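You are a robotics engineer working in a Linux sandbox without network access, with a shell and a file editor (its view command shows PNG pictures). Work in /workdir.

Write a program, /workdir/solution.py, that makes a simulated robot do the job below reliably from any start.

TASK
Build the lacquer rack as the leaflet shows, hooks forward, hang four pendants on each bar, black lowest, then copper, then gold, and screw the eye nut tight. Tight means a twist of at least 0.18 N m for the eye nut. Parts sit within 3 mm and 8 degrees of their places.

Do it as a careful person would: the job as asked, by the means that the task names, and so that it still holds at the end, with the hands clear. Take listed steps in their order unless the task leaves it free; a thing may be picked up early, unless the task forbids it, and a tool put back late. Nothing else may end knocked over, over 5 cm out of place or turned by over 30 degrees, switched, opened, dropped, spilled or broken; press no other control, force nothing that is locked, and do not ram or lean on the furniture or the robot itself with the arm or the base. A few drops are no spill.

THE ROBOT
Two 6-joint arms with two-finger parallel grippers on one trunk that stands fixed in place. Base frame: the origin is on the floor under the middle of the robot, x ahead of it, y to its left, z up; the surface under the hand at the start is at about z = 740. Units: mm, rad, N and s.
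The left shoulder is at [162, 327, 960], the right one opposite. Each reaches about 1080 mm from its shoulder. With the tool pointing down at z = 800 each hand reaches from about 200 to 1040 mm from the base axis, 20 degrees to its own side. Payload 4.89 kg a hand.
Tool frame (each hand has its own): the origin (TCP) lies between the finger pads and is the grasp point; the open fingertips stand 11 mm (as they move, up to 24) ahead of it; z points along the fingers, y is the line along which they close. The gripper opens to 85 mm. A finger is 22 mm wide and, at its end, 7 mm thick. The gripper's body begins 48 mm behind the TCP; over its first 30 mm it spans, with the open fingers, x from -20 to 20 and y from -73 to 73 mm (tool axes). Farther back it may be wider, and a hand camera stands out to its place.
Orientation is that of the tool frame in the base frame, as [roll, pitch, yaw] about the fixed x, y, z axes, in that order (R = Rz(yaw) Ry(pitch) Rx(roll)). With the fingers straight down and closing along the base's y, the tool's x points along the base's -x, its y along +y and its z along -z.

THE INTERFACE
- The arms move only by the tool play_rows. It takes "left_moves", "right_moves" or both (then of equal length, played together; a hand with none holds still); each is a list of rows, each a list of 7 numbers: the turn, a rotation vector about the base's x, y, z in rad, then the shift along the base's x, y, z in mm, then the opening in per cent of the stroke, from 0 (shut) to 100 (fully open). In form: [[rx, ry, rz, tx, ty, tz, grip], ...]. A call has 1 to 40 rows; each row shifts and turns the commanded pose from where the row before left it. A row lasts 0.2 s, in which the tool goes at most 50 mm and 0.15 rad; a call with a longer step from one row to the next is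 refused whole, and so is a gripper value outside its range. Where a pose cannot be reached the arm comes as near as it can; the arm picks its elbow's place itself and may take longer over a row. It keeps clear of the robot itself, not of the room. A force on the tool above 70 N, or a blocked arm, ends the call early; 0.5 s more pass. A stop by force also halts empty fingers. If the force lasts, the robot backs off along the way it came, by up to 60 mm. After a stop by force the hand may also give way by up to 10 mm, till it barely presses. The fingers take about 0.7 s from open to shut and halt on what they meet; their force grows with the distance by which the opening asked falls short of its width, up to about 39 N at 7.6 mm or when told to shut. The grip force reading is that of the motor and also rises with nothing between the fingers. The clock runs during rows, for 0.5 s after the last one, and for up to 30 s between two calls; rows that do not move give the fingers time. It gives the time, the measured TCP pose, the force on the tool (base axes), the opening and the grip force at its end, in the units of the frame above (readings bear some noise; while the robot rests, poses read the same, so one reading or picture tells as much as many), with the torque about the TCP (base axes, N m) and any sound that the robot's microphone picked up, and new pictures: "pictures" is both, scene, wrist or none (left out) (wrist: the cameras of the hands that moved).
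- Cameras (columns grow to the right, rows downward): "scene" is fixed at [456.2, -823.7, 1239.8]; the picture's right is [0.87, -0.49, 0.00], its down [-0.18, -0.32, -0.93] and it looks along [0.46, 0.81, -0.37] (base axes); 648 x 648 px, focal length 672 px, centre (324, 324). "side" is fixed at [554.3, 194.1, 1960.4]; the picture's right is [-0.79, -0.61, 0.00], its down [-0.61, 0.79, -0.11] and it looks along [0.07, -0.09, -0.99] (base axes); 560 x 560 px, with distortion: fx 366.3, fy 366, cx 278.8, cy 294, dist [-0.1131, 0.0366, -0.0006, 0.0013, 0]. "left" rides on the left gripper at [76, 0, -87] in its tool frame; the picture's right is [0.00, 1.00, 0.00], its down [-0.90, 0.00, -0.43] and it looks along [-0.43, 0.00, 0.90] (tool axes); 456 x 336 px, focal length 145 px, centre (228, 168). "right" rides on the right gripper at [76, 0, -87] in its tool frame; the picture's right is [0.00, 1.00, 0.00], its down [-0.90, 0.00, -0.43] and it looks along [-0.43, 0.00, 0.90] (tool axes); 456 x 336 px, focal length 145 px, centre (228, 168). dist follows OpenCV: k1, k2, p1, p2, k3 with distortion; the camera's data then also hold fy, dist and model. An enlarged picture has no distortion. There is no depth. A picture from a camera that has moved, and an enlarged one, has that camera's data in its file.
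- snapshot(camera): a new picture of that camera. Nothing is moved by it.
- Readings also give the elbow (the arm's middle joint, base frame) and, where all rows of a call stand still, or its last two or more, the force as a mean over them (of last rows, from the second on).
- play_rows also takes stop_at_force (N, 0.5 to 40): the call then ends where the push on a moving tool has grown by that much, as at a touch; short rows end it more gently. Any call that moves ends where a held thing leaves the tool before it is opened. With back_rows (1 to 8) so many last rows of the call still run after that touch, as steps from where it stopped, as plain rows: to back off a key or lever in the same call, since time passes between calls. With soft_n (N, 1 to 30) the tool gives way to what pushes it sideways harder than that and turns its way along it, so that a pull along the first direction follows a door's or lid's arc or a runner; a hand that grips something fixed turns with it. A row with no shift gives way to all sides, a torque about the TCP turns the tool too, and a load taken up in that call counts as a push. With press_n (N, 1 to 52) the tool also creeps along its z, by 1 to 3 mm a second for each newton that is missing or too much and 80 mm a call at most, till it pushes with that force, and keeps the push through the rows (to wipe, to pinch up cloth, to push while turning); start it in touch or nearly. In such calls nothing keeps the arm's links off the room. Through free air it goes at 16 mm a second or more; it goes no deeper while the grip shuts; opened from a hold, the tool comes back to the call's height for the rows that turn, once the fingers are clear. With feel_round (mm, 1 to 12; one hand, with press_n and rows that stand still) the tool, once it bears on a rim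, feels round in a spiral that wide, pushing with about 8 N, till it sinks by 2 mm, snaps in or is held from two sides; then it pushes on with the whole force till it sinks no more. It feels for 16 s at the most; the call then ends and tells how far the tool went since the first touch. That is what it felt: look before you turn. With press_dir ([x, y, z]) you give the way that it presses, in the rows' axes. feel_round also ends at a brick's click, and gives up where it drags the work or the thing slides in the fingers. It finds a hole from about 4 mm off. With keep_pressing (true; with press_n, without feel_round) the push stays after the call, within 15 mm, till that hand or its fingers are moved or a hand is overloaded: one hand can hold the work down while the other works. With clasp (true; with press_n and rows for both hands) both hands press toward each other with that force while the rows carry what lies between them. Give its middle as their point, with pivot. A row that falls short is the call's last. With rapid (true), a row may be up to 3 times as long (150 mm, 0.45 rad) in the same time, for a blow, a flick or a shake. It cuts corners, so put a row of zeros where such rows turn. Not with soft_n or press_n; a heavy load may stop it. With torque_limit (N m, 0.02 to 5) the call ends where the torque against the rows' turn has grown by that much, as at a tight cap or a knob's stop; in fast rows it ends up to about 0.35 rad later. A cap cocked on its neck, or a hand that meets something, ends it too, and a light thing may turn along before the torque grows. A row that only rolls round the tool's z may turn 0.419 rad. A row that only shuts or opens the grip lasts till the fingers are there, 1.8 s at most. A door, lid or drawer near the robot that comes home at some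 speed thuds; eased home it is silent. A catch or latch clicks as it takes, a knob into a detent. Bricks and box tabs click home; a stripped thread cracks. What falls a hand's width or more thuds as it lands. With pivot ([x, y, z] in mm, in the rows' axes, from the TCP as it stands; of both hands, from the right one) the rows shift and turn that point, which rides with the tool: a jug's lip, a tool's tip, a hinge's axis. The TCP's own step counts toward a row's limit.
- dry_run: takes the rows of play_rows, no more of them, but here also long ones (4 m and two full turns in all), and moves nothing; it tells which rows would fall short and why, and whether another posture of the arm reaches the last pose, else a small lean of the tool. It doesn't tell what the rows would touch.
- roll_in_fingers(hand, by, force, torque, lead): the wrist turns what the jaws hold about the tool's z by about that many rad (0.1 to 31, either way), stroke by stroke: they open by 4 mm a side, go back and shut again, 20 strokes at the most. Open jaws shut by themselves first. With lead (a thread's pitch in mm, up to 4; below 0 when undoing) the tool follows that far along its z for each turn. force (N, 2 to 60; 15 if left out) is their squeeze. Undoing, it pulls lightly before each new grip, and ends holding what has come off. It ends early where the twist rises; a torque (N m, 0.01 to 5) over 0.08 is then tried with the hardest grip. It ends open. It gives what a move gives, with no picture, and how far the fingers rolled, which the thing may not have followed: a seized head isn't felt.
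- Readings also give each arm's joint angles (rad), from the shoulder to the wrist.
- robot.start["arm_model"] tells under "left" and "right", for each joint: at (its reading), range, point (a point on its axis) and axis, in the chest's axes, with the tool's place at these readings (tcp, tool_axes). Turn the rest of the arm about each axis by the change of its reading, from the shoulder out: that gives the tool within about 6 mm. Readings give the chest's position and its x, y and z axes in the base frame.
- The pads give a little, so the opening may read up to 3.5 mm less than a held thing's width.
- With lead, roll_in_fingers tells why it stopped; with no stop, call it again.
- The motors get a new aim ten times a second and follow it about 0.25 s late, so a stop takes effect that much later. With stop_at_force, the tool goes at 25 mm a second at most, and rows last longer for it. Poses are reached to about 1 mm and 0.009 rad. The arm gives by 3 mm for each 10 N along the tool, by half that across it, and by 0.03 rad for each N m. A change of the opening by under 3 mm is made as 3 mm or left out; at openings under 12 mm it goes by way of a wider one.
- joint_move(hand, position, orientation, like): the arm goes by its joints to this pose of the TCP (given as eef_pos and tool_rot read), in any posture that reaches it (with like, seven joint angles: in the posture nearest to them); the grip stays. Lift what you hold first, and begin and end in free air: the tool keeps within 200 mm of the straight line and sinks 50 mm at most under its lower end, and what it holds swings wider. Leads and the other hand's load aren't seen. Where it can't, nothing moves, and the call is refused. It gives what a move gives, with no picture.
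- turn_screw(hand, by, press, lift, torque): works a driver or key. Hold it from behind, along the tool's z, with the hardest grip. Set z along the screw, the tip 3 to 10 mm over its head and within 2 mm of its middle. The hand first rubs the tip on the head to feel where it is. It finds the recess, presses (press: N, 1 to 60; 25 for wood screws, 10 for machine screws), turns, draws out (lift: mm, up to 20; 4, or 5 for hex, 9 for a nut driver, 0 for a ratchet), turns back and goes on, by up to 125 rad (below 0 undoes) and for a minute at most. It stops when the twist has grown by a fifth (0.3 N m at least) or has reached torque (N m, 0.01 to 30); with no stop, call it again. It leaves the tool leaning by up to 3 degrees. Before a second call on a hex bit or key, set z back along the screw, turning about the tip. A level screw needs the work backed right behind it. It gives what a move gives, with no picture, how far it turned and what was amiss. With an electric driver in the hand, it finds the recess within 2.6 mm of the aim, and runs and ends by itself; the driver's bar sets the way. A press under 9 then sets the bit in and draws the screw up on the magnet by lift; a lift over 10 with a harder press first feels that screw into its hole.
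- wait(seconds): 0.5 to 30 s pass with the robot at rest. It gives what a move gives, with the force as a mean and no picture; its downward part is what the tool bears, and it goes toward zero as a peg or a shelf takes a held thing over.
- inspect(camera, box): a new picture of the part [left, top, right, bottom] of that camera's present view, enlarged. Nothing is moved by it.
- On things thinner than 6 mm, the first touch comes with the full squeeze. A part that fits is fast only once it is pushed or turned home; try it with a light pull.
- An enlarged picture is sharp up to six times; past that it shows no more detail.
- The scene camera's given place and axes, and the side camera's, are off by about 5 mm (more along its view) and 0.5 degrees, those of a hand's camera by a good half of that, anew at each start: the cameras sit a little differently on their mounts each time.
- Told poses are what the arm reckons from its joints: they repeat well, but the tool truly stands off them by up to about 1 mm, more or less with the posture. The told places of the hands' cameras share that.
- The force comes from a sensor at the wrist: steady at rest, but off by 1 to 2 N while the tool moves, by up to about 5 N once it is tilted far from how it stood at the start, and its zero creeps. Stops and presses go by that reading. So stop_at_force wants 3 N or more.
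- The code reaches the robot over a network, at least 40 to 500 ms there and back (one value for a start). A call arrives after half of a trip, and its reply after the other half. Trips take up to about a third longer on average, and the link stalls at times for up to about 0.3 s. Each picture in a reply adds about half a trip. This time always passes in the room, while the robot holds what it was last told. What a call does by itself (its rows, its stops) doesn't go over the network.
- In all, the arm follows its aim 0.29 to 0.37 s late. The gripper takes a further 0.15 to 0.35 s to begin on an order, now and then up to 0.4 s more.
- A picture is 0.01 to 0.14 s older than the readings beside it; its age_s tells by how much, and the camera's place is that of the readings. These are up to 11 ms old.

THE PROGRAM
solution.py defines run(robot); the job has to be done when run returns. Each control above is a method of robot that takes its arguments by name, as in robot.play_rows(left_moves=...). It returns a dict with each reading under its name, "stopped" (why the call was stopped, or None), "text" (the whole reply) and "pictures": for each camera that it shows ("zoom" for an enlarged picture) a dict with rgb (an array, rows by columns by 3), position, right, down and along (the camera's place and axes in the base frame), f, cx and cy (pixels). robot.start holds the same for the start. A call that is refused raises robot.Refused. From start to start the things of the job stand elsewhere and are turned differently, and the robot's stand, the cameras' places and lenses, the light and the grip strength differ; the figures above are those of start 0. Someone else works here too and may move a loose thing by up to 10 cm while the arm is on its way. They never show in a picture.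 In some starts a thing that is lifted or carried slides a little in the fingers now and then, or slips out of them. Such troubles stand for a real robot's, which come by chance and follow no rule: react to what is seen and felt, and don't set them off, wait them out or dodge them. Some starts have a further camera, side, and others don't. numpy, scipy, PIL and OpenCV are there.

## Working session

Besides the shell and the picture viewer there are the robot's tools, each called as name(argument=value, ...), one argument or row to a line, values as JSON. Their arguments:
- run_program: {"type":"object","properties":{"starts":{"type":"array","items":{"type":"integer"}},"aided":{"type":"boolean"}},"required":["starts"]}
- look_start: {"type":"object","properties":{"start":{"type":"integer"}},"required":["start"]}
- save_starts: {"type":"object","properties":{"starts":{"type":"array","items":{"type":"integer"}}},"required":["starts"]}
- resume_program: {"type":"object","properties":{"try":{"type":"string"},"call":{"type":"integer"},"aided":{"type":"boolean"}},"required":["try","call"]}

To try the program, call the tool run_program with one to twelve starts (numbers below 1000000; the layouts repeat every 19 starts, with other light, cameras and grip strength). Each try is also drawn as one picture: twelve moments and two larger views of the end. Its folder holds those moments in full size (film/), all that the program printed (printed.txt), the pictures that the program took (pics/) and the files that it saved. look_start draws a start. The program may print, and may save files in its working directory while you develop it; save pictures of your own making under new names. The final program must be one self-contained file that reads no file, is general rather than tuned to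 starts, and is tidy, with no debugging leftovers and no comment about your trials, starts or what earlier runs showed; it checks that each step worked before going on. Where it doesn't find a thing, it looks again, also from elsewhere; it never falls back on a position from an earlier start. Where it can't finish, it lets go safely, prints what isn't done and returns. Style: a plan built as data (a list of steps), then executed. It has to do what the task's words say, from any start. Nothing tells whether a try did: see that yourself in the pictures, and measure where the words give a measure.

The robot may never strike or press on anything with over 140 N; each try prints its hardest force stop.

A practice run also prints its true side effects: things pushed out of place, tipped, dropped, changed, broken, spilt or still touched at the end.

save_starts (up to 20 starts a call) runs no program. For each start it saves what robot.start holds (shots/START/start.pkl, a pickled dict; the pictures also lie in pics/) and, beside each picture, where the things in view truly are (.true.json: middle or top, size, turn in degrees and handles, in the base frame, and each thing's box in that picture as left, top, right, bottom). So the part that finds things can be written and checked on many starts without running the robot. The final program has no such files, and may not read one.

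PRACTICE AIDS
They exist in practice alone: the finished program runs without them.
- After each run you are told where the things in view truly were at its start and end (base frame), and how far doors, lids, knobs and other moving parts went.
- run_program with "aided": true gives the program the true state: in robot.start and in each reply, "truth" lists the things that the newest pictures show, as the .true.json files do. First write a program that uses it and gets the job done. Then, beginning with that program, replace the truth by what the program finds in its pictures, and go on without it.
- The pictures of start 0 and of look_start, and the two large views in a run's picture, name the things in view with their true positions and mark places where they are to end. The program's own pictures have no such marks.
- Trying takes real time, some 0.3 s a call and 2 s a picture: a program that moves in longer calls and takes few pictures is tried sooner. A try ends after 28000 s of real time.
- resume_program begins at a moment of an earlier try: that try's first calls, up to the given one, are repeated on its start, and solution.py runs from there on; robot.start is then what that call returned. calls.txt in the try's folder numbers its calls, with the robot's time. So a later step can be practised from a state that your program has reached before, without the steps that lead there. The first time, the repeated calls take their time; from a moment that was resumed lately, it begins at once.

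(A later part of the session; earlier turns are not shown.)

```bash
cd /workdir && cat dev/src/50_world.py dev/src/55_space.py
```

```text
# ---------------------------------------------------------------- what is on the bench

KIT = (("foot", "slate", 1), ("bar", "green", 3), ("sleeve", "white", 3), ("nut", "gold", 1),
       ("pendant", "black", 4), ("pendant", "copper", 4), ("pendant", "gold", 4))
FLOOR, LEVELS = BENCH[::3, ::3], np.arange(0, 330, 3 * CELL)
# What the work needs of the bench round the foot and round a stand, each in its own frame.
WORK_AREA = box((-50, 105), (-150, 150), (0, 60))
STAND_AREA = box((-125, 125), (-55, 55), (0, 20))


@dataclass(eq=False)
class Thing:
    kind: str
    colour: str
    pose: Pose
    seat: Pose = None   # its place in the foot's frame, once it is a part of the rack
    sure: bool = True   # false from when a hand goes for it till it is seen again

    @property
    def shape(self):
        return SHAPES[self.kind]

    @property
    def middle(self):
        return self.pose @ self.shape.pieces[0].middle

    @property
    def part(self):
        return self.kind, self.colour

    @property
    def name(self):
        return f"{self.colour} pendant" if self.kind == "pendant" else self.kind


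def overlap(a, b):
    return (np.linalg.norm(a.pose.p - b.pose.p) < 300
            and a.shape.distance(a.pose.inverse() @ (b.pose @ b.shape.skin), 1.0) < -1.0)


def carve(views, things):
    """Which cells of the space over the floor plan the clutter may fill.

    It ends where a view sees through to bare wood or to a known thing. It is tall only where the views agree
    on its colour, or where it is broad and reaches out of the pictures."""
    skins = np.vstack([thing.pose @ thing.shape.skin for thing in things] + [np.zeros((0, 3))])
    size = (*FLOOR.shape[:2], len(LEVELS))
    solid, seen = np.ones(size, bool), np.zeros(size, np.uint8)
    from_above, from_anywhere = np.full((2, *size, 4), -9, np.float16)
    for view in views:
        known = view.depths(skins)
        clear = cv2.medianBlur(((view.likeness("wood") > 0.4) | (known > 0)).astype(np.float32), 3)
        clear, known = cv2.erode(clear, np.ones((3, 3), np.uint8)), cv2.dilate(known, np.ones((3, 3), np.uint8))
        hues = cv2.erode(np.dstack([view.tint[..., :2], -view.tint[..., :2]]), np.ones((5, 5), np.uint8))
        for layer, level in enumerate(LEVELS):
            (pixels, shown), rays = view.shows(FLOOR + level * Z), FLOOR + level * Z - view.camera.p
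            depth, steep = np.linalg.norm(rays, axis=-1), unit(rays)[..., 2] < -0.55
            hidden = sample(known, np.rint(pixels))
            shown &= (steep | (level < 200)) & ((hidden == 0) | (depth < hidden + 25))
            solid[shown, layer] &= sample(clear, pixels[shown]) < 0.5
            for bounds, chosen in ((from_above, shown & steep), (from_anywhere, shown)):
                bounds[chosen, layer] = np.maximum(bounds[chosen, layer], sample(hues, pixels[chosen]))
            seen[:, :, layer] += shown & steep
    clash_above, clash = ((bounds[..., :2] + bounds[..., 2:]).max(-1) > 0.2 for bounds in (from_above, from_anywhere))
    tops = solid[..., :1] * solid * (LEVELS + LEVELS[1])
    agreed = (tops * np.logical_and.accumulate(solid & ((seen >= 2) & ~clash | (LEVELS < 70)), 2)).max(2)
    unseen = (tops * ~np.logical_or.accumulate(clash_above & (LEVELS > 110), 2)).max(2)
    broad = ndimage.grey_opening(unseen * (unseen > 115), 11, mode="nearest")
    return solid & (LEVELS < np.maximum(agreed, broad)[..., None])


def shell(solid):
    """Points on the outside of some filled cells."""
    return FLOOR[0, 0] + np.argwhere(solid & ~ndimage.binary_erosion(solid, border_value=1)) * 3 * CELL


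def pith(solid):
    """The filled cells without their outer two, though not without the middle of a thin thing."""
    depth = ndimage.distance_transform_edt(solid, sampling=(1, 1, 9))
    return solid & (depth >= np.minimum(ndimage.maximum_filter(depth, (3, 3, 1)), 3))


@dataclass(eq=False)
class World:
    """The things of the job, the clutter round them and the free bench between."""
    things: list = field(default_factory=list)
    lost: list = field(default_factory=list)        # missing things, where they were last known
    searched: list = field(default_factory=list)    # suspects that have come to nothing since
    tried: list = field(default_factory=list)       # the tool's poses for the grips so far
    clutter: np.ndarray = None      # points on the clutter, taken generously
    core: np.ndarray = None         # the same, taken sparingly
    bench: np.ndarray = None        # a map of where the bench is
    elbow_room: np.ndarray = None   # a map of how far it is free of clutter
    bare: np.ndarray = None         # a map of where nothing but the job's things stood at first
    decoys: dict = None             # for each colour of a part, a map of the clutter that has it too

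    def all(self, kind):
        return [thing for thing in self.things if thing.kind == kind]

    @property
    def is_read(self):
        return len(self.all("foot")) == 1 and len(self.all("stand")) == 2

    @property
    def foot(self):
        return self.all("foot")[0]

    @property
    def rack(self):
        return [thing for thing in self.things if thing.seat]

    @property
    def loose(self):
        return [thing for thing in self.things if not thing.seat and thing.kind not in ("foot", "stand")]

    @property
    def pared(self):
        """The world with no more of the clutter than is surely there."""
        return replace(self, clutter=self.core)

    def lacking(self):
        found = collections.Counter(thing.part for thing in self.things)
        return [(kind, colour) for kind, colour, count in KIT if found[kind, colour] < count]

    def slots(self):
        return [stand.pose @ Pose((x, 0, SLOT_HEIGHT)) for stand in self.all("stand") for x in SLOTS]

    def slot_of(self, thing):
        """The slot that a thing stands in, or None."""
        for slot in self.slots() if thing.kind == "pendant" else ():
            if np.linalg.norm(slot.p - thing.pose.p) < 8 and abs(slot.R[:, 0] @ thing.pose.R[:, 0]) > 0.9:
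                return slot
        return None

    def free_round(self, points):
        """How far the bench is free of clutter round each point."""
        return ndimage.map_coordinates(self.elbow_room, ((points - FLOOR[0, 0])[:, :2] / (3 * CELL)).T, order=0)

    @property
    def site(self):
        """Where the rack is built: before the stands, where both hands reach its top. The foot keeps its heading."""
        if self.foot.seat:
            return self.foot.pose
        x, y, _ = np.mean([stand.pose.p for stand in self.all("stand")], 0)
        middle = vec(max(x - 255, 470) - 30 * self.foot.pose.R[0, 0], np.clip(y, -130, 130), TABLE)
        sites = [Pose(middle + (dx, dy, 0), self.foot.pose.R) for dx in (0, 20, 40) for dy in (0, -30, 30)]
        return max(sites, key=lambda site: min(self.free_round(site @ WORK_AREA).min(), 15))

    @property
    def work_space(self):
        """The room that the rack needs at its site, and the foot on its way there."""
        way = np.vstack([pose @ (PLATE * (1, 1, 3)) for pose in (self.foot.pose, self.site)])
        return Shape([self.site @ WORK_AREA, way])

    def shift_rack(self, pose):
        """Gives the foot a new pose, and all that sits on it too."""
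        change = pose @ self.foot.pose.inverse()
        for thing in {self.foot, *self.rack}:
            thing.pose = change @ thing.pose

    def around(self, thing):
        """The shapes and poses of the things that may hide a thing."""
        return [(other.shape, other.pose) for other in self.things
                if other is not thing and np.linalg.norm(other.pose.p[:2] - thing.pose.p[:2]) < 260]

    def tries(self, at):
        """How many grips so far were to have the tool in about this pose."""
        return sum(np.linalg.norm(pose.p - at.p) < 20 and angle(pose.R[:, 2], at.R[:, 2]) < 25
                   and abs(pose.R[:, 1] @ at.R[:, 1]) > 0.85 for pose in self.tried)

    def is_new(self, thing):
        return all(np.linalg.norm(other.middle - thing.middle) > 14 for other in self.all(thing.kind))

    def settle(self, thing):
        """Lays a thing that is nearly at rest onto the bench or the foot's plate, and lifts any other out of them."""
        thing.pose, level = unrolled(thing.kind, thing.pose), levelled(thing.kind, thing.pose)
        corners, level_corners = thing.pose @ thing.shape.corners, level @ thing.shape.corners
        below = self.foot.pose.inverse() @ vec(*thing.middle[:2], TABLE + 8)
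        on_plate = self.foot.shape.coloured[0].distance(below) < 0
        ground = TABLE + PLATE_TOP * on_plate
        is_level = np.abs(level_corners - corners)[:, 2].max() < (10 if thing.kind == "nut" else 3)
        if is_level and abs(level_corners[:, 2].min() - ground) < 5:
            thing.pose = level + (ground - level_corners[:, 2].min()) * Z
        else:
            thing.pose = thing.pose + max(0.0, TABLE - corners[:, 2].min()) * Z

    def read(self, views):
        """Finds the things as they are laid out."""
        wood = ndimage.binary_opening(top_view(views, like("wood"), 0) > 0.5, np.ones((9, 9)))
        self.bench = ndimage.binary_closing(np.logical_or.accumulate(wood, 0), np.ones((1, 61)), border_value=1)
        stands = search(views, "stocked stand", "brown", self.bench, 4, (), RESTS["stocked stand"])[:2]
        self.things = [Thing("stand", "brown", stand.pose) for stand in stands if stand.score > GOOD_MATCH]
        self.things += [Thing("pendant", colour, slot) for slot in self.slots()
                        if (colour := pendant_colour(views, slot))]
        for kind, colour, count in (part for part in KIT if part[0] != "pendant"):
            for found in search(views, kind, colour, self.bench, 4 * count, (), RESTS[kind][:1]):
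                thing = Thing(kind, colour, levelled(kind, found.pose))
                is_wanted = found.match > GOOD_MATCH and thing.part in self.lacking()
                if is_wanted and not any(overlap(other, thing) for other in self.things):
                    self.things.append(thing)
        self.map_clutter(views)
        cluttered = ndimage.zoom(self.elbow_room, 3, order=0)[:len(BENCH), :BENCH.shape[1]] < 10
        self.bare = ~cluttered & (ndimage.maximum_filter(self.unknown(views), 5) < 0.3)
        self.decoys = {}
        for _, colour, _ in KIT:
            coloured = top_view(views, like(*shades(colour)[-1]), 8) > 0.2
            self.decoys[colour] = cluttered & ndimage.binary_dilation(coloured, iterations=4)

    def unknown(self, views):
        """A map of what stands on the bench besides the known things."""
        bodies = [thing.pose @ piece.corners for thing in self.things for piece in thing.shape.pieces]
        return top_view(views, not_wood, 22, bodies)

    def map_clutter(self, views):
        area = ndimage.binary_erosion(self.bench[::3, ::3], iterations=2, border_value=1)
        solid = carve(views, self.things) & area[..., None]
        self.elbow_room = ndimage.distance_transform_edt(area & ~solid[..., 0]) * 3 * CELL
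        self.clutter, self.core = shell(ndimage.maximum_filter(solid, (2, 2, 1))) - (CELL, CELL, 0), shell(pith(solid))

    def confirms(self, views, thing):
        """Whether the views of a survey show a thing in its place."""
        free = resting_freedoms(thing.kind, thing.pose, 1.5)
        found = fit(thing.shape, thing.colour, thing.pose, nearest_views(views, thing.middle), free, self.around(thing))
        return thing.sure and found.match > 0.45

    def follow_foot(self, views):
        """Finds the foot again, with all that sits on it, if it has been moved."""
        if not self.confirms(views, self.foot):
            for found in search(views, "foot", "slate", self.bench, 3, (), RESTS["foot"])[:1]:
                about = found.pose.R[:, 0] @ self.foot.pose.R[:, 0] < 0
                self.shift_rack(found.pose @ Pose(50 * X, turn(Z, 180)) if about else found.pose)
        self.foot.sure = True

    def review(self, views):
        """Counts the loose things as lost whose places are in doubt."""
        gone = [thing for thing in self.loose
                if not (thing.sure if thing.kind == "pendant" else self.confirms(views, thing))]
        missing = self.lacking()
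        self.lost = gone + [thing for thing in self.lost if thing.part in missing]
        self.searched = [thing for thing in self.searched if thing.part in missing]
        self.things = [thing for thing in self.things if thing not in gone]

    def unexplained(self, colour):
        """The bench without the places that are known to have a colour."""
        known = [within(thing.middle, 14) for thing in self.things if thing.colour == colour]
        return self.bench & ~np.any([self.decoys[colour], *known], 0)

    def identify(self, views, suspect):
        """A thing of a suspect's kind as it lies, if close views show one round it."""
        kind, colour, others = suspect.kind, suspect.colour, self.around(suspect)
        found = search_fallen(views, kind, colour, self.unexplained(colour) & within(suspect.middle, 120), others)
        free = resting_freedoms(kind, suspect.pose, 2.0, True)
        found.append(best_spin(views, kind, colour, suspect.pose, free, others))
        found = [one for one in found if can_lie(kind, one, others)]
        for slot in self.slots() if kind == "pendant" else ():
            if np.linalg.norm(slot.p - suspect.middle) < 90 and self.is_new(Thing(kind, colour, slot)):
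                found.append(best_spin(views, kind, colour, slot, slot_freedoms(slot), others))
        for one in sorted(found, key=lambda one: -one.score):
            thing = Thing(kind, colour, one.pose)
            if one.match >= FAIR_MATCH and one.worst >= 0.25 and one.count >= 130 and self.is_new(thing):
                self.settle(thing)
                # In a slot the eye is hard to see; it is taken to be on top till the pendant is seen in the hand.
                thing.pose = self.slot_of(thing) or thing.pose
                return thing
        return None

    def suspects(self, views, kind, colour):
        """Things that the views of a survey hint at, or that were lost, the likeliest first."""
        others = [(thing.shape, thing.pose) for thing in self.things]
        found = search(views, kind, colour, self.unexplained(colour), 3, others, RESTS[kind])
        poses = [slot for slot in self.slots() if kind == "pendant" and pendant_colour(views, slot) == colour]
        poses += [one.pose for one in found if one.match > GOOD_MATCH]
        news = ndimage.gaussian_filter((self.bare & (self.unknown(views) > 0.4)).astype(float), 4)
        poses += [Pose(BENCH[cell]) @ RESTS[kind][0].pose for cell in peaks(news, 0.12, 6)]
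        for thing in self.lost:
            if thing.part == (kind, colour):
                poses.append(thing.pose + min(0.0, TABLE + 5 - (thing.pose @ thing.shape.corners)[:, 2].min()) * Z)
        poses.append(self.foot.pose @ Pose(30 * X) @ RESTS[kind][0].pose)
        poses += [one.pose for one in found if one.match <= GOOD_MATCH]
        return [thing for pose in poses if self.is_new(thing := Thing(kind, colour, pose))]

    def searches(self, suspect):
        """How often a suspect has been searched for in vain."""
        return sum(other.part == suspect.part and np.linalg.norm((other.middle - suspect.middle)[:2]) < 30
                   for other in self.searched)


# ---------------------------------------------------------------- keeping clear

TRAVEL_ROOM = 15.0
BLOCKED = -100.0
ROW_SHIFT, ROW_TURN = 45.0, 0.125

# Places of the right hand (x, y, z, yaw, lean, roll); the left one mirrors them. The first is also where they wait.
LOOKOUTS = ((500, -410, 1050, 0, 0, 0), (510, -160, 1050, 0, 0, 0), (680, -190, 1050, 75, 45, 0),
            (730, -160, 1050, 0, 0, 0), (720, -430, 1050, 0, 0, 0), (880, -430, 1080, 0, 20, -140),
            (860, -170, 1080, 15, 20, -140))
LOOKOUT_SHIFTS = ((0, 0, 0), (-45, -35, 10), (-20, 25, 25))


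def lookout(hand, place, shift=(0, 0, 0)):
    x, y, z, yaw, lean, roll = place
    mirror = -SIDE[hand]
    return Pose((vec(x, y, z) + shift) * (1, mirror, 1), tool(mirror * yaw, lean, mirror * roll))


def home(hand):
    return lookout(hand, LOOKOUTS[0])


def link_balls(hand, pose, slack):
    """Middles and radii of balls that enclose the arm from the elbow to the gripper, or None out of reach."""
    posture = arm_posture(hand, pose, slack)
    if posture is None:
        return None
    (elbow, forearm, knee, wrist), along = posture[1], pose.R[:, 2]
    side, step = unit(knee - forearm), unit(wrist - knee)
    rods = [(elbow + 7 * side, forearm + 7 * side, 14, 60), (forearm - 16 * side, knee + 6 * side, 8, 48),
            (knee - 8 * step, wrist + 8 * step, 6, 48), (wrist - 16 * along, wrist + 66 * along, 5, 46)]
    return (np.vstack([np.linspace(a, b, count) for a, b, count, _ in rods]),
            np.concatenate([np.full(count, radius) for *_, count, radius in rods]))


def chart(hand, pose):
    """A tool pose as place, lean and yaw. Straight lines in these numbers keep the wrist within its range."""
    axis = np.cross(-Z, pose.R[:, 2])
    lean = unit(axis + 1e-12) * math.atan2(np.linalg.norm(axis), -pose.R[2, 2])
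    yaw = heading(-Rotation.from_rotvec(-lean).apply(pose.R[:, 0]))
    posture = arm_posture(hand, pose, slack=0.15)
    unwound = -SIDE[hand] * np.degrees(posture[0][0] - posture[0][5]) if posture else 0.0
    return np.r_[pose.p, lean[:2], np.radians(unwound + wrap(yaw - unwound))]


def unchart(place):
    return Pose(place[:3], Rotation.from_rotvec(np.r_[place[3:5], 0]).as_matrix() @ tool(np.degrees(place[5])))


def rows_between(a, b):
    shift, swing = np.linalg.norm((b - a)[..., :3], axis=-1), np.linalg.norm((b - a)[..., 3:], axis=-1)
    return np.maximum(shift / ROW_SHIFT, swing / ROW_TURN)


@dataclass
class Load:
    """A shape that rides with the tool."""
    shape: Shape
    pose: Pose


class Space:
    """What one arm has to keep clear of: the bench, all on it and the other arm."""

    def __init__(self, world, hand, other_pose, without=None, extra=()):
        balls, radii = link_balls(OTHER[hand], other_pose, 1.0)
        spokes = np.vstack([np.eye(3), -np.eye(3)])[:, None] * (radii[:, None] + 30)
        clouds = [world.clutter, (balls + spokes).reshape(-1, 3), other_pose @ (1.3 * hand_shape(85).corners), *extra]
        clouds += [thing.pose @ thing.shape.skin for thing in world.things if thing is not without]
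        points = np.vstack(clouds)
        self.hand, self.points = hand, points[np.argsort(points[:, 0])]
        self.tall = cKDTree(thin_out(points[points[:, 2] > TABLE + 30], 8.0))

    def distance(self, shape, pose, limit):
        corners = pose @ shape.corners
        low, high = corners.min(0) - limit, corners.max(0) + limit
        near = self.points[slice(*np.searchsorted(self.points[:, 0], (low[0], high[0])))]
        near = near[(near[:, 1] > low[1]) & (near[:, 1] < high[1]) & (near[:, 2] > low[2]) & (near[:, 2] < high[2])]
        return shape.distance((near - pose.p) @ pose.R, limit)

    def room(self, pose, gap, load=None, limit=TRAVEL_ROOM, slack=0.0):
        """How near arm, hand and load come to anything, up to a limit. The fingers may come near the bench."""
        links = link_balls(self.hand, pose, slack)
        if links is None:
            return BLOCKED
        (balls, radii), hand = links, hand_shape(round(gap))
        corners, fingers = pose @ hand.corners, hand.corners[:, 2] > -30
        x, y, _ = np.vstack([corners, balls[14:] - radii[14:, None] * X]).T
        at_trunk = (x < TRUNK_FRONT) & (np.abs(y) < TRUNK_SIDE)
        at_other_shoulder = (x < SHOULDER_FRONT) & (SIDE[self.hand] * y < -SHOULDER_SIDE)
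        if corners[fingers, 2].min() < TABLE + 0.5 or (at_trunk | at_other_shoulder).any():
            return BLOCKED
        room = min(limit, corners[~fingers, 2].min() - TABLE, (balls[:, 2] - radii).min() - TABLE - 10,
                   (self.tall.query(balls, distance_upper_bound=120)[0] - radii).min() - 8)
        if load:
            room = min(room, (pose @ load.pose @ load.shape.corners)[:, 2].min() - TABLE)
            room = self.distance(load.shape, pose @ load.pose, room)
        return self.distance(hand, pose, room)

    def along(self, poses, gap):
        """The least room of the empty hand on the straight stretches through some poses."""
        room = TRAVEL_ROOM
        for a, b in zip(poses, poses[1:]):
            for share in np.linspace(1, 0, int(np.linalg.norm(b.p - a.p) / 25) + 2):
                room = self.room(Pose(a.p + share * (b.p - a.p), a.R), gap, limit=room)
                if room <= 0:
                    return room
        return room

    def route(self, start, goal, gap, load, margin):
        """The poses at the corners of the quickest way to a goal that keeps a margin, or None."""
        @functools.lru_cache(maxsize=None)
        def room(place):
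            return self.room(unchart(np.array(place)), gap, load, margin, slack=0.04)

        def passable(a, b):
            need = max(min(room(a), room(b)) - 1.5, -3)
            count = int(3 * rows_between(np.array(a), np.array(b))) + 1
            order = sorted(range(1, count), key=lambda i: -(i & -i))
            return all(room(tuple(np.add(a, np.subtract(b, a) * i / count))) >= need for i in order)

        def exits(place):
            back, inwards = -unchart(place).R[:, 2], unit((ARM_BASE[self.hand] - place[:3]) * (1, 1, 0))
            rises = [0, 35, 80, 140] + [rise for rise in vec(1030, 1090) - place[2] if rise > 160 or 0 < rise < 70]
            shifts = [rise * Z for rise in rises] + [70 * back, 160 * back, 90 * back * (1, 1, 0.2)]
            shifts += [100 * inwards + 50 * Z, 200 * inwards + 120 * Z]
            return [place + np.r_[shift, 0, 0, 0] for shift in shifts]

        a, b = chart(self.hand, start), chart(self.hand, goal)
        ways_out, ways_in = exits(a), exits(b)
        stops = [np.r_[u[:3] + rise * Z, v[3:]] for u, v in ((a, b), (b, a)) for rise in (35, 90)]
        stops += [np.r_[x, SIDE[self.hand] * y, z, turned_to] for x in (380, 560, 740) for y in (-100, 120, 330)
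                  for z in (930, 1080) for turned_to in (a[3:], b[3:], (a + b)[3:] / 2)]
        places = np.array([b, *ways_in, *ways_out, *stops])
        first_out, to_go = 1 + len(ways_in), rows_between(places, b)
        queue = [(rows_between(a, place) + to_go[i], i, [tuple(a)]) for i, place in enumerate(ways_out, first_out)]
        heapq.heapify(queue)
        reached = set()
        while queue:
            cost, i, way = heapq.heappop(queue)
            place = tuple(places[i])
            if i in reached or i and room(place) < margin or not passable(way[-1], place):
                continue
            way = way + [place] * (place != way[-1])
            if i == 0:
                return [unchart(np.array(place)) for place in way[1:]] or [goal]
            reached.add(i)
            costs = cost - to_go[i] + rows_between(places[i], places) + 1.5 + to_go
            for j in set(range(i >= first_out, len(places))) - reached:
                heapq.heappush(queue, (costs[j], j, way))
        return None
```

```bash
cd /workdir && cat dev/src/60_moves.py dev/src/70_arm.py
```

```text
# ---------------------------------------------------------------- grips and moves

APPROACH = 75.0
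LEAST_ROOM = 1.5
OWN_BENCH = 470.0   # how far to either side of the rack a part may be put down
STEEP_ENOUGH = -0.5   # the upward part of the fingers' direction, at most
FINISHED_RACK = Piece(box((-10, 35), (-140, 140), (0, POST_TOP))).skin(8.0)


@dataclass(eq=False)
class Grip:
    pose: Pose       # the tool in the thing's frame
    width: float     # of the thing between the pads, or None where it will turn as the fingers shut
    opening: float   # on the way in and out
    cost: float = 0.0
    sink: float = 0.0   # how much lower the fingertips feel for what the thing lies on


def grip_at(point, rotation, behind_tips, width, opening, cost=0.0, aside=0.0):
    """A grip that has a point of the thing some way behind the fingertips."""
    in_tool = vec(aside, 0, fingertip(width or 20) - behind_tips)
    return Grip(Pose(point - rotation @ in_tool, rotation), width, opening, cost)


def pinch(yaw, lean, roll):
    """A grip from any side on the nut as it lies. It takes the body, unless it leans and would close along the nut:
    then the lowest corners of the pads take base and ring."""
    lying, R = RESTS["nut"][0].pose, tool(yaw, lean, roll)
    askew, corners = abs(wrap(2 * yaw)) / 2, lying @ SHAPES["nut"].corners
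    cost, lengthwise = askew / 10 + lean / 25, lean and askew > 40
    if lengthwise:
        ends = corners[np.argsort(corners @ R[:, 1])[[0, -1]]]
        grip = grip_at((*ends.mean(0)[:2], 4.5), R, 2.5, None, 60, cost, -8 if roll else 8)
    else:
        x, y, z = lying @ vec(0, 0, 5.5)
        grip = grip_at((x, y, 23 if askew > 40 else z), R, 3 if lean else 9, None, 38 if askew < 20 else 46, cost)
    return replace(grip, pose=lying.inverse() @ grip.pose, sink=6.0 * lengthwise)


def disc_grip(spin, lean, roll, cost):
    """A grip across a pendant that stands; `lean` is from its face."""
    return grip_at((0, 0, 0), turn(X, spin) @ tool(180, lean, roll), 4.5, 50, 60, cost, 6 if roll else -6)


def rim_grip(spin, lean, roll, cost):
    """A grip across a pendant that lies flat, with the lowest corners of the pads."""
    corner = 0 if lean == 90 else -11 * math.cos(math.radians(roll))
    grip = grip_at(turn(X, spin) @ (0.7, 0, 1), turn(X, spin) @ tool(180, lean, roll), 0, 50, 60, cost, corner)
    return replace(grip, sink=6.0)


ROLLS, SIDES, INNER_HOOKS = (0, 180), (90, -90), HOOKS[:2]
# For each kind, grips in levels. Those of level 0 can fit it to the rack; those of a higher level can leave it
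# on the bench so that the level below works.
GRIPS = {
    "foot": [
        [grip_at((0, 0, 70), tool(yaw, lean), 10, width, 36, width - 8 + (lean - 40) / 4)
         for yaw, width in ((90, 8), (-90, 8), (0, 16), (180, 16)) for lean in (40, 48)]],
    "sleeve": [
        [grip_at((0, 0, 36), tool(0, lean, roll), depth, 26, 42, cost) for lean, roll, depth, cost in
         ((40, 0, 10, 0), (48, 0, 10, 2), (54, 180, 10, 4), (48, 0, 3, 5), (56, 0, 4, 5))],
        [grip_at((0, 0, 36), tool(0, lean, roll), 6 - (lean == 70), 26, 38, abs(wrap(4 * lean)) / 80)
         for lean in (0, 20, 40, 54, 70, 90) for roll in ROLLS]],
    "bar": [
        [grip_at((0, 0, 14.5), tool(yaw, 40), 6.5, 22, 38) for yaw in SIDES],
        [grip_at((0, 0, 12), tool(yaw, lean, roll), 4.5 if lean else 9, 22, 36, lean / 20)
         for yaw in SIDES for lean in (0, 20, 40) for roll in ROLLS] +
        [grip_at((18, y, 9.5), tool(180, lean), 0, 5, 21, 5 + abs(lean - 35) / 4)
         for y in INNER_HOOKS for lean in (25, 35, 42)],
        [grip_at((0, 0, 8), tool(180, 90, roll) @ turn(Y, lean), 5, 16, 32, abs(lean) / 20)
         for roll in SIDES for lean in (0, -20, 20)] +
        [grip_at((17, y, 8.5), tool(180, lean, roll), 0, 5, 21)
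         for y in INNER_HOOKS for lean in (135, 142) for roll in ROLLS],
        [grip_at((0, 0, 4), turn(X, 180) @ tool(yaw, lean, roll), 4.5 if lean else 9, 22, 36, lean / 20)
         for yaw in SIDES for lean in (0, 20, 40) for roll in ROLLS]],
    "pendant": [
        [disc_grip(0, *how) for how in ((15, 0, 0), (24, 0, 3), (8, 0, 4), (17, 180, 5), (6, 180, 6), (-8, 180, 7))] +
        [disc_grip(spin, lean, 0, 6 + abs(spin) / 10) for spin in (-24, -12, 12, 24) for lean in (15, 24)] +
        [rim_grip(spin, lean, 0, 6 + abs(spin) / 10 + (60 - lean) / 10) for spin in (0, -20, 20) for lean in (60, 50)],
        [grip(spin, lean, 0, abs(spin) / 10) for spin in (0, -8, 8)
         for grip, lean in ((disc_grip, 15), (disc_grip, 30), (rim_grip, 48), (rim_grip, 42))],
        [disc_grip(spin, lean, roll, 1 + roll / 90) for spin in range(0, 360, 10)
         for lean, roll in ((15, 0), (24, 0), (40, 0), (60, 0), (10, 180))] +
        [rim_grip(spin, lean, roll, 2 + (90 - lean) / 10) for spin in range(0, 360, 20)
         for lean, roll in ((90, 0), (70, 0), (70, 180), (52, 0), (35, 0))]],
    "nut": [
        [grip_at((0, 0, 4.5), tool(90), 0, 26, 44)],
        [grip_at((0, 0, 5), tool(0, 65.6, 180), 4, 26, 46), grip_at((0, 0, 5), tool(0, 56.6), 4, 26, 46, 2)] +
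        [grip_at((0, 0, 4 + lean / 6), tool(90, lean, roll), 0, 26, 44, lean / 20)
         for lean in (0, 20, 40) for roll in ROLLS] +
        [grip_at((0, 0, height), tool(yaw, lean, roll), depth, width, width + 15, 5 + lean / 20)
         for yaw, height, depth, width in ((90, 40, 8, 5.3), (0, RING_HEIGHT, 6, 32))
         for lean in (0, 20, 40) for roll in ROLLS],
        [pinch(*how) for how in itertools.product(range(0, 360, 15), (0, 25, 33, 38, 42, 52), ROLLS)]],
}
SLOT_LIFT, LOW_LIFT = 55.0, 12.0
LIFTS = {"foot": LOW_LIFT, "sleeve": 20.0, "bar": 20.0, "pendant": LOW_LIFT, "nut": 20.0}


def backed(pose, distance):
    return pose + -distance * pose.R[:, 2]


def most_tip(kind, rest):
    """How far from a rest a thing may be let go, and still fall into it."""
    return {"nut": 13.0, "pendant": 65.0 * abs(rest[2, 0])}.get(kind, 0.0)


@functools.lru_cache(maxsize=None)
def workable(kind, level, up):
    """The grips of a level that come from above and clear the bench, with a direction of the thing's frame up."""
    def works(at, grip):
        lowest = ((at @ hand_shape(grip.opening).corners) @ up).min()
        return at.R[:, 2] @ up <= STEEP_ENOUGH and lowest > (SHAPES[kind].corners @ up).min()

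    return [grip for grip in GRIPS[kind][level] if any(works(twin @ grip.pose, grip) for twin in TWINS[kind])]


def way_in(kind, seat):
    """The poses through which a thing comes to its seat in the rack."""
    if kind == "pendant":
        hole = ((75, 15), (44, 14.5), (33, 13), (21, 4), (20.5, -2.5))
        return [seat @ Pose(vec(forward, 0, height - EYE_HEIGHT) - HUNG) for forward, height in hole]
    return [seat + (LOW_LIFT if kind == "foot" else TABLE + STUD_TOP + 4 - seat.p[2]) * Z, seat]


def way_out(kind, pose):
    """Where the hand goes when it has let go of a thing in the rack."""
    if kind == "pendant":
        return pose + (20 * Z - 50 * unit(pose.R[:, 2] * (1, 1, 0)))
    return backed(pose, APPROACH)


@dataclass(eq=False)
class Move:
    thing: Thing
    hand: str
    grip: Grip
    twin: Pose           # the turn of the thing's frame that the grip refers to
    lift: float          # how far it goes straight up at first
    score: float
    tries: int = 0       # how often a hand has gone for the thing in much this way before
    target: Pose = None  # where the thing is to go
    origin: Pose = None  # where it was gripped
    held: Pose = None    # the thing in the tool's frame, once it is gripped


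def strain(hand, pose):
    """A cost for postures near the arm's limits."""
    joints = arm_posture(hand, pose)[0]
    return 3 * ramp(np.minimum(joints - JOINT_LOW, JOINT_HIGH - joints), 0.5, 0).max()


class Planner:
    """Chooses hand, grip and target for one thing."""

    def __init__(self, world, thing, seat=None, rack_finished=False):
        self.world, self.thing, self.kind, self.site = world, thing, thing.kind, world.site
        self.seat = seat or thing.kind == "bar" and self.site @ Pose((PLATE_TOP + SLEEVE_LENGTH) * Z)
        self.lift = SLOT_LIFT if world.slot_of(thing) else LIFTS[thing.kind]
        self.fitting, extra = {}, [self.site @ FINISHED_RACK] * rack_finished
        self.spaces = {hand: Space(world, hand, home(OTHER[hand]), thing, extra) for hand in HANDS}

    def later(self):
        return Planner(self.world, self.thing, rack_finished=True)

    def pick_room(self, hand, grip, pose):
        """The room for gripping the thing at a pose, or for leaving it there."""
        at, space = pose @ grip.pose, self.spaces[hand]
        if at.R[2, 2] > STEEP_ENOUGH:
            return BLOCKED
        room = space.room(at, grip.width or 20)
        if room >= LEAST_ROOM:
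            room = min(room, space.along([backed(at, APPROACH), at], grip.opening))
        if room >= LEAST_ROOM:
            room = space.room(at + self.lift * Z, grip.width or 20, limit=room)
        return room

    def picks(self, grips, pose):
        for hand, grip, twin in itertools.product(HANDS, grips, TWINS[self.kind]):
            room = self.pick_room(hand, grip, pose @ twin)
            if room >= LEAST_ROOM:
                score = min(room, 12) - grip.cost - strain(hand, pose @ twin @ grip.pose)
                yield Move(self.thing, hand, grip, twin, self.lift, score - (SIDE[hand] * pose.p[1] < 0))

    def best_picks(self, grips):
        """The picks of the thing where it is, the best first. One that has been tried in vain counts for less."""
        moves = list(self.picks(grips, self.thing.pose))
        for move in moves:
            move.tries = self.world.tries(self.thing.pose @ move.twin @ move.grip.pose)
            move.score -= 5 * move.tries
        return sorted(moves, key=lambda move: -move.score)

    def seatings(self, hand, grip):
        """Scores and poses of the ways to bring the thing to its seat with a grip."""
        space, seat = self.spaces[hand], self.seat
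        for twin in SPINS if self.kind in ("sleeve", "nut") else SPINS[:1]:
            sliding = [self.thing.pose + LOW_LIFT * Z] if self.kind == "foot" else []
            poses = [pose @ twin @ grip.pose for pose in sliding + way_in(self.kind, seat)]
            room = space.along(poses, grip.width)
            if room >= LEAST_ROOM:
                room = min(room, space.along([way_out(self.kind, poses[-1]), poses[-1]], grip.opening))
            if room >= LEAST_ROOM:
                facing = abs(wrap(np.degrees(chart(hand, poses[0])[5])))
                yield min(room, 12) - max(strain(hand, pose) for pose in poses) - facing / 60, seat @ twin

    def direct(self):
        """The best move that takes the thing from where it is to its seat, or None."""
        moves, seatings = [], {}
        for move in self.best_picks(GRIPS[self.kind][0]):
            key = move.hand, move.grip
            if key not in seatings:
                seatings[key] = max(self.seatings(move.hand, move.grip), key=lambda pair: pair[0], default=None)
                if seatings[key]:
                    score, target = seatings[key]
                    way = np.linalg.norm((target.p - self.thing.pose.p)[:2])
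                    moves.append(replace(move, score=move.score + score - way / 80, target=target))
        return max(moves, key=lambda move: move.score, default=None)

    def free_places(self, lie, avoid):
        """Poses on free bench that the work doesn't need, for the thing as it is turned in `lie`, the nearest first."""
        taken = [thing.pose @ thing.shape.skin for thing in self.world.things if thing is not self.thing]
        taken += [stand.pose @ Piece(STAND_AREA).skin(8.0) for stand in self.world.all("stand")]
        taken += [piece.skin(8.0) for piece in self.world.work_space.pieces]
        taken = np.vstack(taken + [thing.pose.p + Piece(turned((100, 0), (100, 9))).skin(8.0) for thing in avoid])
        away = cKDTree(thin_out(taken[:, :2], 5.0)).query(FLOOR[..., :2], distance_upper_bound=100)[0]
        away = np.minimum(away, self.world.elbow_room - 20)
        outline_ = thin_out((self.thing.shape.skin @ lie.T)[:, :2], 10.0)
        middles = FLOOR[::4, ::4][((away > 30) & (np.abs(FLOOR[..., 1] - self.site.p[1]) < OWN_BENCH))[::4, ::4]]
        places = []
        for yaw in range(0, 360, 30):
            cells = (middles[:, None, :2] + outline_ @ turn(Z, yaw)[:2, :2].T - FLOOR[0, 0, :2]) / (3 * CELL)
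            room = ndimage.map_coordinates(away, np.moveaxis(cells, -1, 0), order=0).min(1)
            cost = np.linalg.norm(middles - self.thing.pose.p, axis=1) + abs(wrap(yaw)) / 3 - 4 * np.minimum(room, 50)
            places += [(c, Pose(middle, turn(Z, yaw) @ lie)) for c, middle, r in zip(cost, middles, room) if r > 24]
        return [pose for _, pose in sorted(places, key=lambda pair: pair[0])]

    def resting(self, pose, grip=None):
        """The pose raised or lowered till the thing, or else a finger, comes down on the bench."""
        lowest = (pose @ self.thing.shape.corners)[:, 2].min()
        if grip:
            lowest = min(lowest, (pose @ grip.pose @ hand_shape(round(grip.width or 20)).corners)[:, 2].min() - 1)
        return pose + (TABLE - lowest) * Z

    def fits(self, hand, grip):
        """Whether a hand can bring the thing to its seat with a grip, as far as that is known."""
        if (hand, grip) not in self.fitting:
            self.fitting[hand, grip] = not self.seat or any(self.seatings(hand, grip))
        return self.fitting[hand, grip]

    def useful(self, level, R):
        """The grips of a level that may serve when the thing is turned so."""
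        grips = workable(self.kind, level, tuple(R[2].round(3)))
        return [grip for grip in grips if level or any(self.fits(hand, grip) for hand in HANDS)]

    def handy(self, pose, level=0, least=8):
        """Whether a grip of a level will work well on the thing at a pose, however far the rack has grown."""
        return any(pick.score + pick.grip.cost > least and (level or self.fits(pick.hand, pick.grip))
                   for pick in self.later.picks(self.useful(level, pose.R), pose))

    def lies(self, move, level):
        """The turns in which a move can leave the thing for a grip of a level, each with the rest that follows."""
        rests = [levelled(self.kind, self.thing.pose @ move.twin).R] * (self.kind != "pendant")
        for rest, twin in itertools.product(RESTS[self.kind], TWINS[self.kind][:2]):
            if rest.level and all(angle((rest.pose @ twin).R[2], R[2]) > 20 for R in rests):
                rests.append((rest.pose @ twin).R)
        for rest in rests:
            along = rest @ move.grip.pose.R[:, 2]
            lie = turn(np.cross(along, -Z) + 1e-9, np.clip(angle(along, -Z) - 45, 0, most_tip(self.kind, rest))) @ rest
            if (lie @ move.grip.pose.R)[2, 2] <= STEEP_ENOUGH and self.useful(level, rest):
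                yield lie, rest

    def relocation(self, level, avoid=(), snug=False):
        """A move with grips of a level to a free place, far from some things, where the level before works; or None.

        A snug one may brush the clutter on its way to the thing."""
        if level >= len(GRIPS[self.kind]):
            return None
        picks = (Planner(self.world.pared, self.thing) if snug else self).best_picks(GRIPS[self.kind][level])
        for move in [move for move in picks if move in [other for other in picks if other.hand == move.hand][:3]]:
            for lie, rest in self.lies(move, level - 1):
                for place in self.free_places(lie, avoid)[:1500]:
                    target = self.resting(place, move.grip)
                    if arm_posture(move.hand, target @ move.grip.pose, slack=-0.2) is None:
                        continue
                    settled = self.resting(Pose(target.p, target.R @ lie.T @ rest))
                    if self.pick_room(move.hand, move.grip, target) >= 7 and self.handy(settled, level - 1):
                        return replace(move, target=target)
        return None


# ---------------------------------------------------------------- the arms in motion

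STROKE = 85.0
FINE_PIXEL, COARSE_PIXEL = 0.3, 0.42   # mm; the shapes aren't known any better, least of all a pendant's toothed rim


class Trouble(Exception):
    """A step didn't go as it should; it is tried again after a new look."""


class Replan(Exception):
    """A thing lies otherwise than was thought; the step is planned anew."""


class Arm:
    """One arm with its gripper and camera."""

    def __init__(self, robot, hand, readings):
        self.robot, self.hand, self.readings = robot, hand, readings
        self.lens = robot.start["pictures"][hand]
        self.opening, self.mount, self.calibration, self.bench = STROKE, NOMINAL_MOUNT, 0.0, None

    @property
    def pose(self):
        turned_by = Rotation.from_euler("xyz", self.readings[f"{self.hand}_tool_rot"])
        return Pose(self.readings[f"{self.hand}_eef_pos"], turned_by.as_matrix())

    @property
    def gap(self):
        return self.readings[f"{self.hand}_finger_gap"]

    def call(self, control, **arguments):
        """Runs a control of the robot and tells why it stopped, if it did."""
        try:
            reply = getattr(self.robot, control)(**arguments)
        except self.robot.Refused as refusal:
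            raise Trouble(f"{control} was refused: {refusal}") from None
        self.readings.update(reply)
        if any(words in (reply["stopped"] or "") for words in ("left the tool", "blocked")):
            raise Trouble(reply["stopped"])
        return reply["stopped"]

    def row(self, step=np.zeros(6)):
        return [*map(float, step[3:]), *map(float, step[:3]), min(100.0, 100 * self.opening / STROKE)]

    def rows(self, poses, pace=1.0, pause=True):
        """Rows that lead through poses on straight stretches."""
        rows, here = [], self.pose
        for pose in poses:
            a, b = chart(self.hand, here), chart(self.hand, pose)
            for place in np.linspace(a, b, int(rows_between(a, b) / pace) + 2)[1:]:
                rows.append(self.row(here.step_to(unchart(place))))
                here = unchart(place)
            rows += [self.row()] * pause
        return rows

    def play(self, rows, **options):
        for first in range(0, len(rows), 40):
            if stopped := self.call("play_rows", **{f"{self.hand}_moves": rows[first:first + 40]}, **options):
                return stopped
        return None

    def go(self, poses, pace=1.0):
        """Moves through free air."""
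        for way in poses, poses[-1:]:
            if stopped := self.play(self.rows(way, pace)):
                raise Trouble(f"the {self.hand} hand didn't get there: {stopped}")
            if np.linalg.norm(self.pose.p - poses[-1].p) < 8:
                return
        raise Trouble(f"the {self.hand} hand doesn't reach that far")

    def feel(self, poses, force, pace=0.25):
        """Moves gently, up to a touch."""
        return self.play(self.rows(poses, pace, pause=False), stop_at_force=force)

    def press(self, force, **options):
        """Creeps on till the tool pushes with a force."""
        return self.play([self.row()] * 5, press_n=force, **options)

    def set_opening(self, opening):
        self.opening = opening
        self.play([self.row()])

    def enlarge(self, box_):
        return self.robot.inspect(camera=self.hand, box=[int(round(edge)) for edge in box_])["pictures"]["zoom"]

    def view(self, box_):
        return View(self.enlarge(box_), self.pose @ self.mount, self.pose, self.gap, self.bench)

    def look(self, points, margin=12.0, pixel=FINE_PIXEL):
        """A view that is enlarged round some points."""
        local = (self.pose @ self.mount).inverse() @ points
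        depth = np.maximum(local[:, 2:], 20)
        pixels = np.vstack([(local[:, :2] + side * margin) / depth for side in (-1, 1)])
        pixels = np.clip(pixels * self.lens["f"] + (self.lens["cx"], self.lens["cy"]), 0, PICTURE_SIZE)
        finest = min(6.0, np.median(depth) / pixel / self.lens["f"])
        size = PICTURE_SIZE * min(1.0, max(1 / finest, *(np.ptp(pixels, axis=0) / PICTURE_SIZE)))
        corner = np.clip((pixels.min(0) + pixels.max(0) - size) / 2, 0, PICTURE_SIZE - size)
        return self.view([*corner, *(corner + size)])

    def look_at(self, thing, margin):
        pixel = COARSE_PIXEL if thing.kind == "pendant" else FINE_PIXEL
        return self.look(thing.pose @ thing.shape.corners, margin, pixel)

    def calibrate(self):
        """Finds the camera's place on the hand; the fingers must be open."""
        mount, quality = calibrate_mount(self.enlarge((114, 140, 342, 308)))
        if quality > self.calibration:
            self.mount, self.calibration = mount, quality
```

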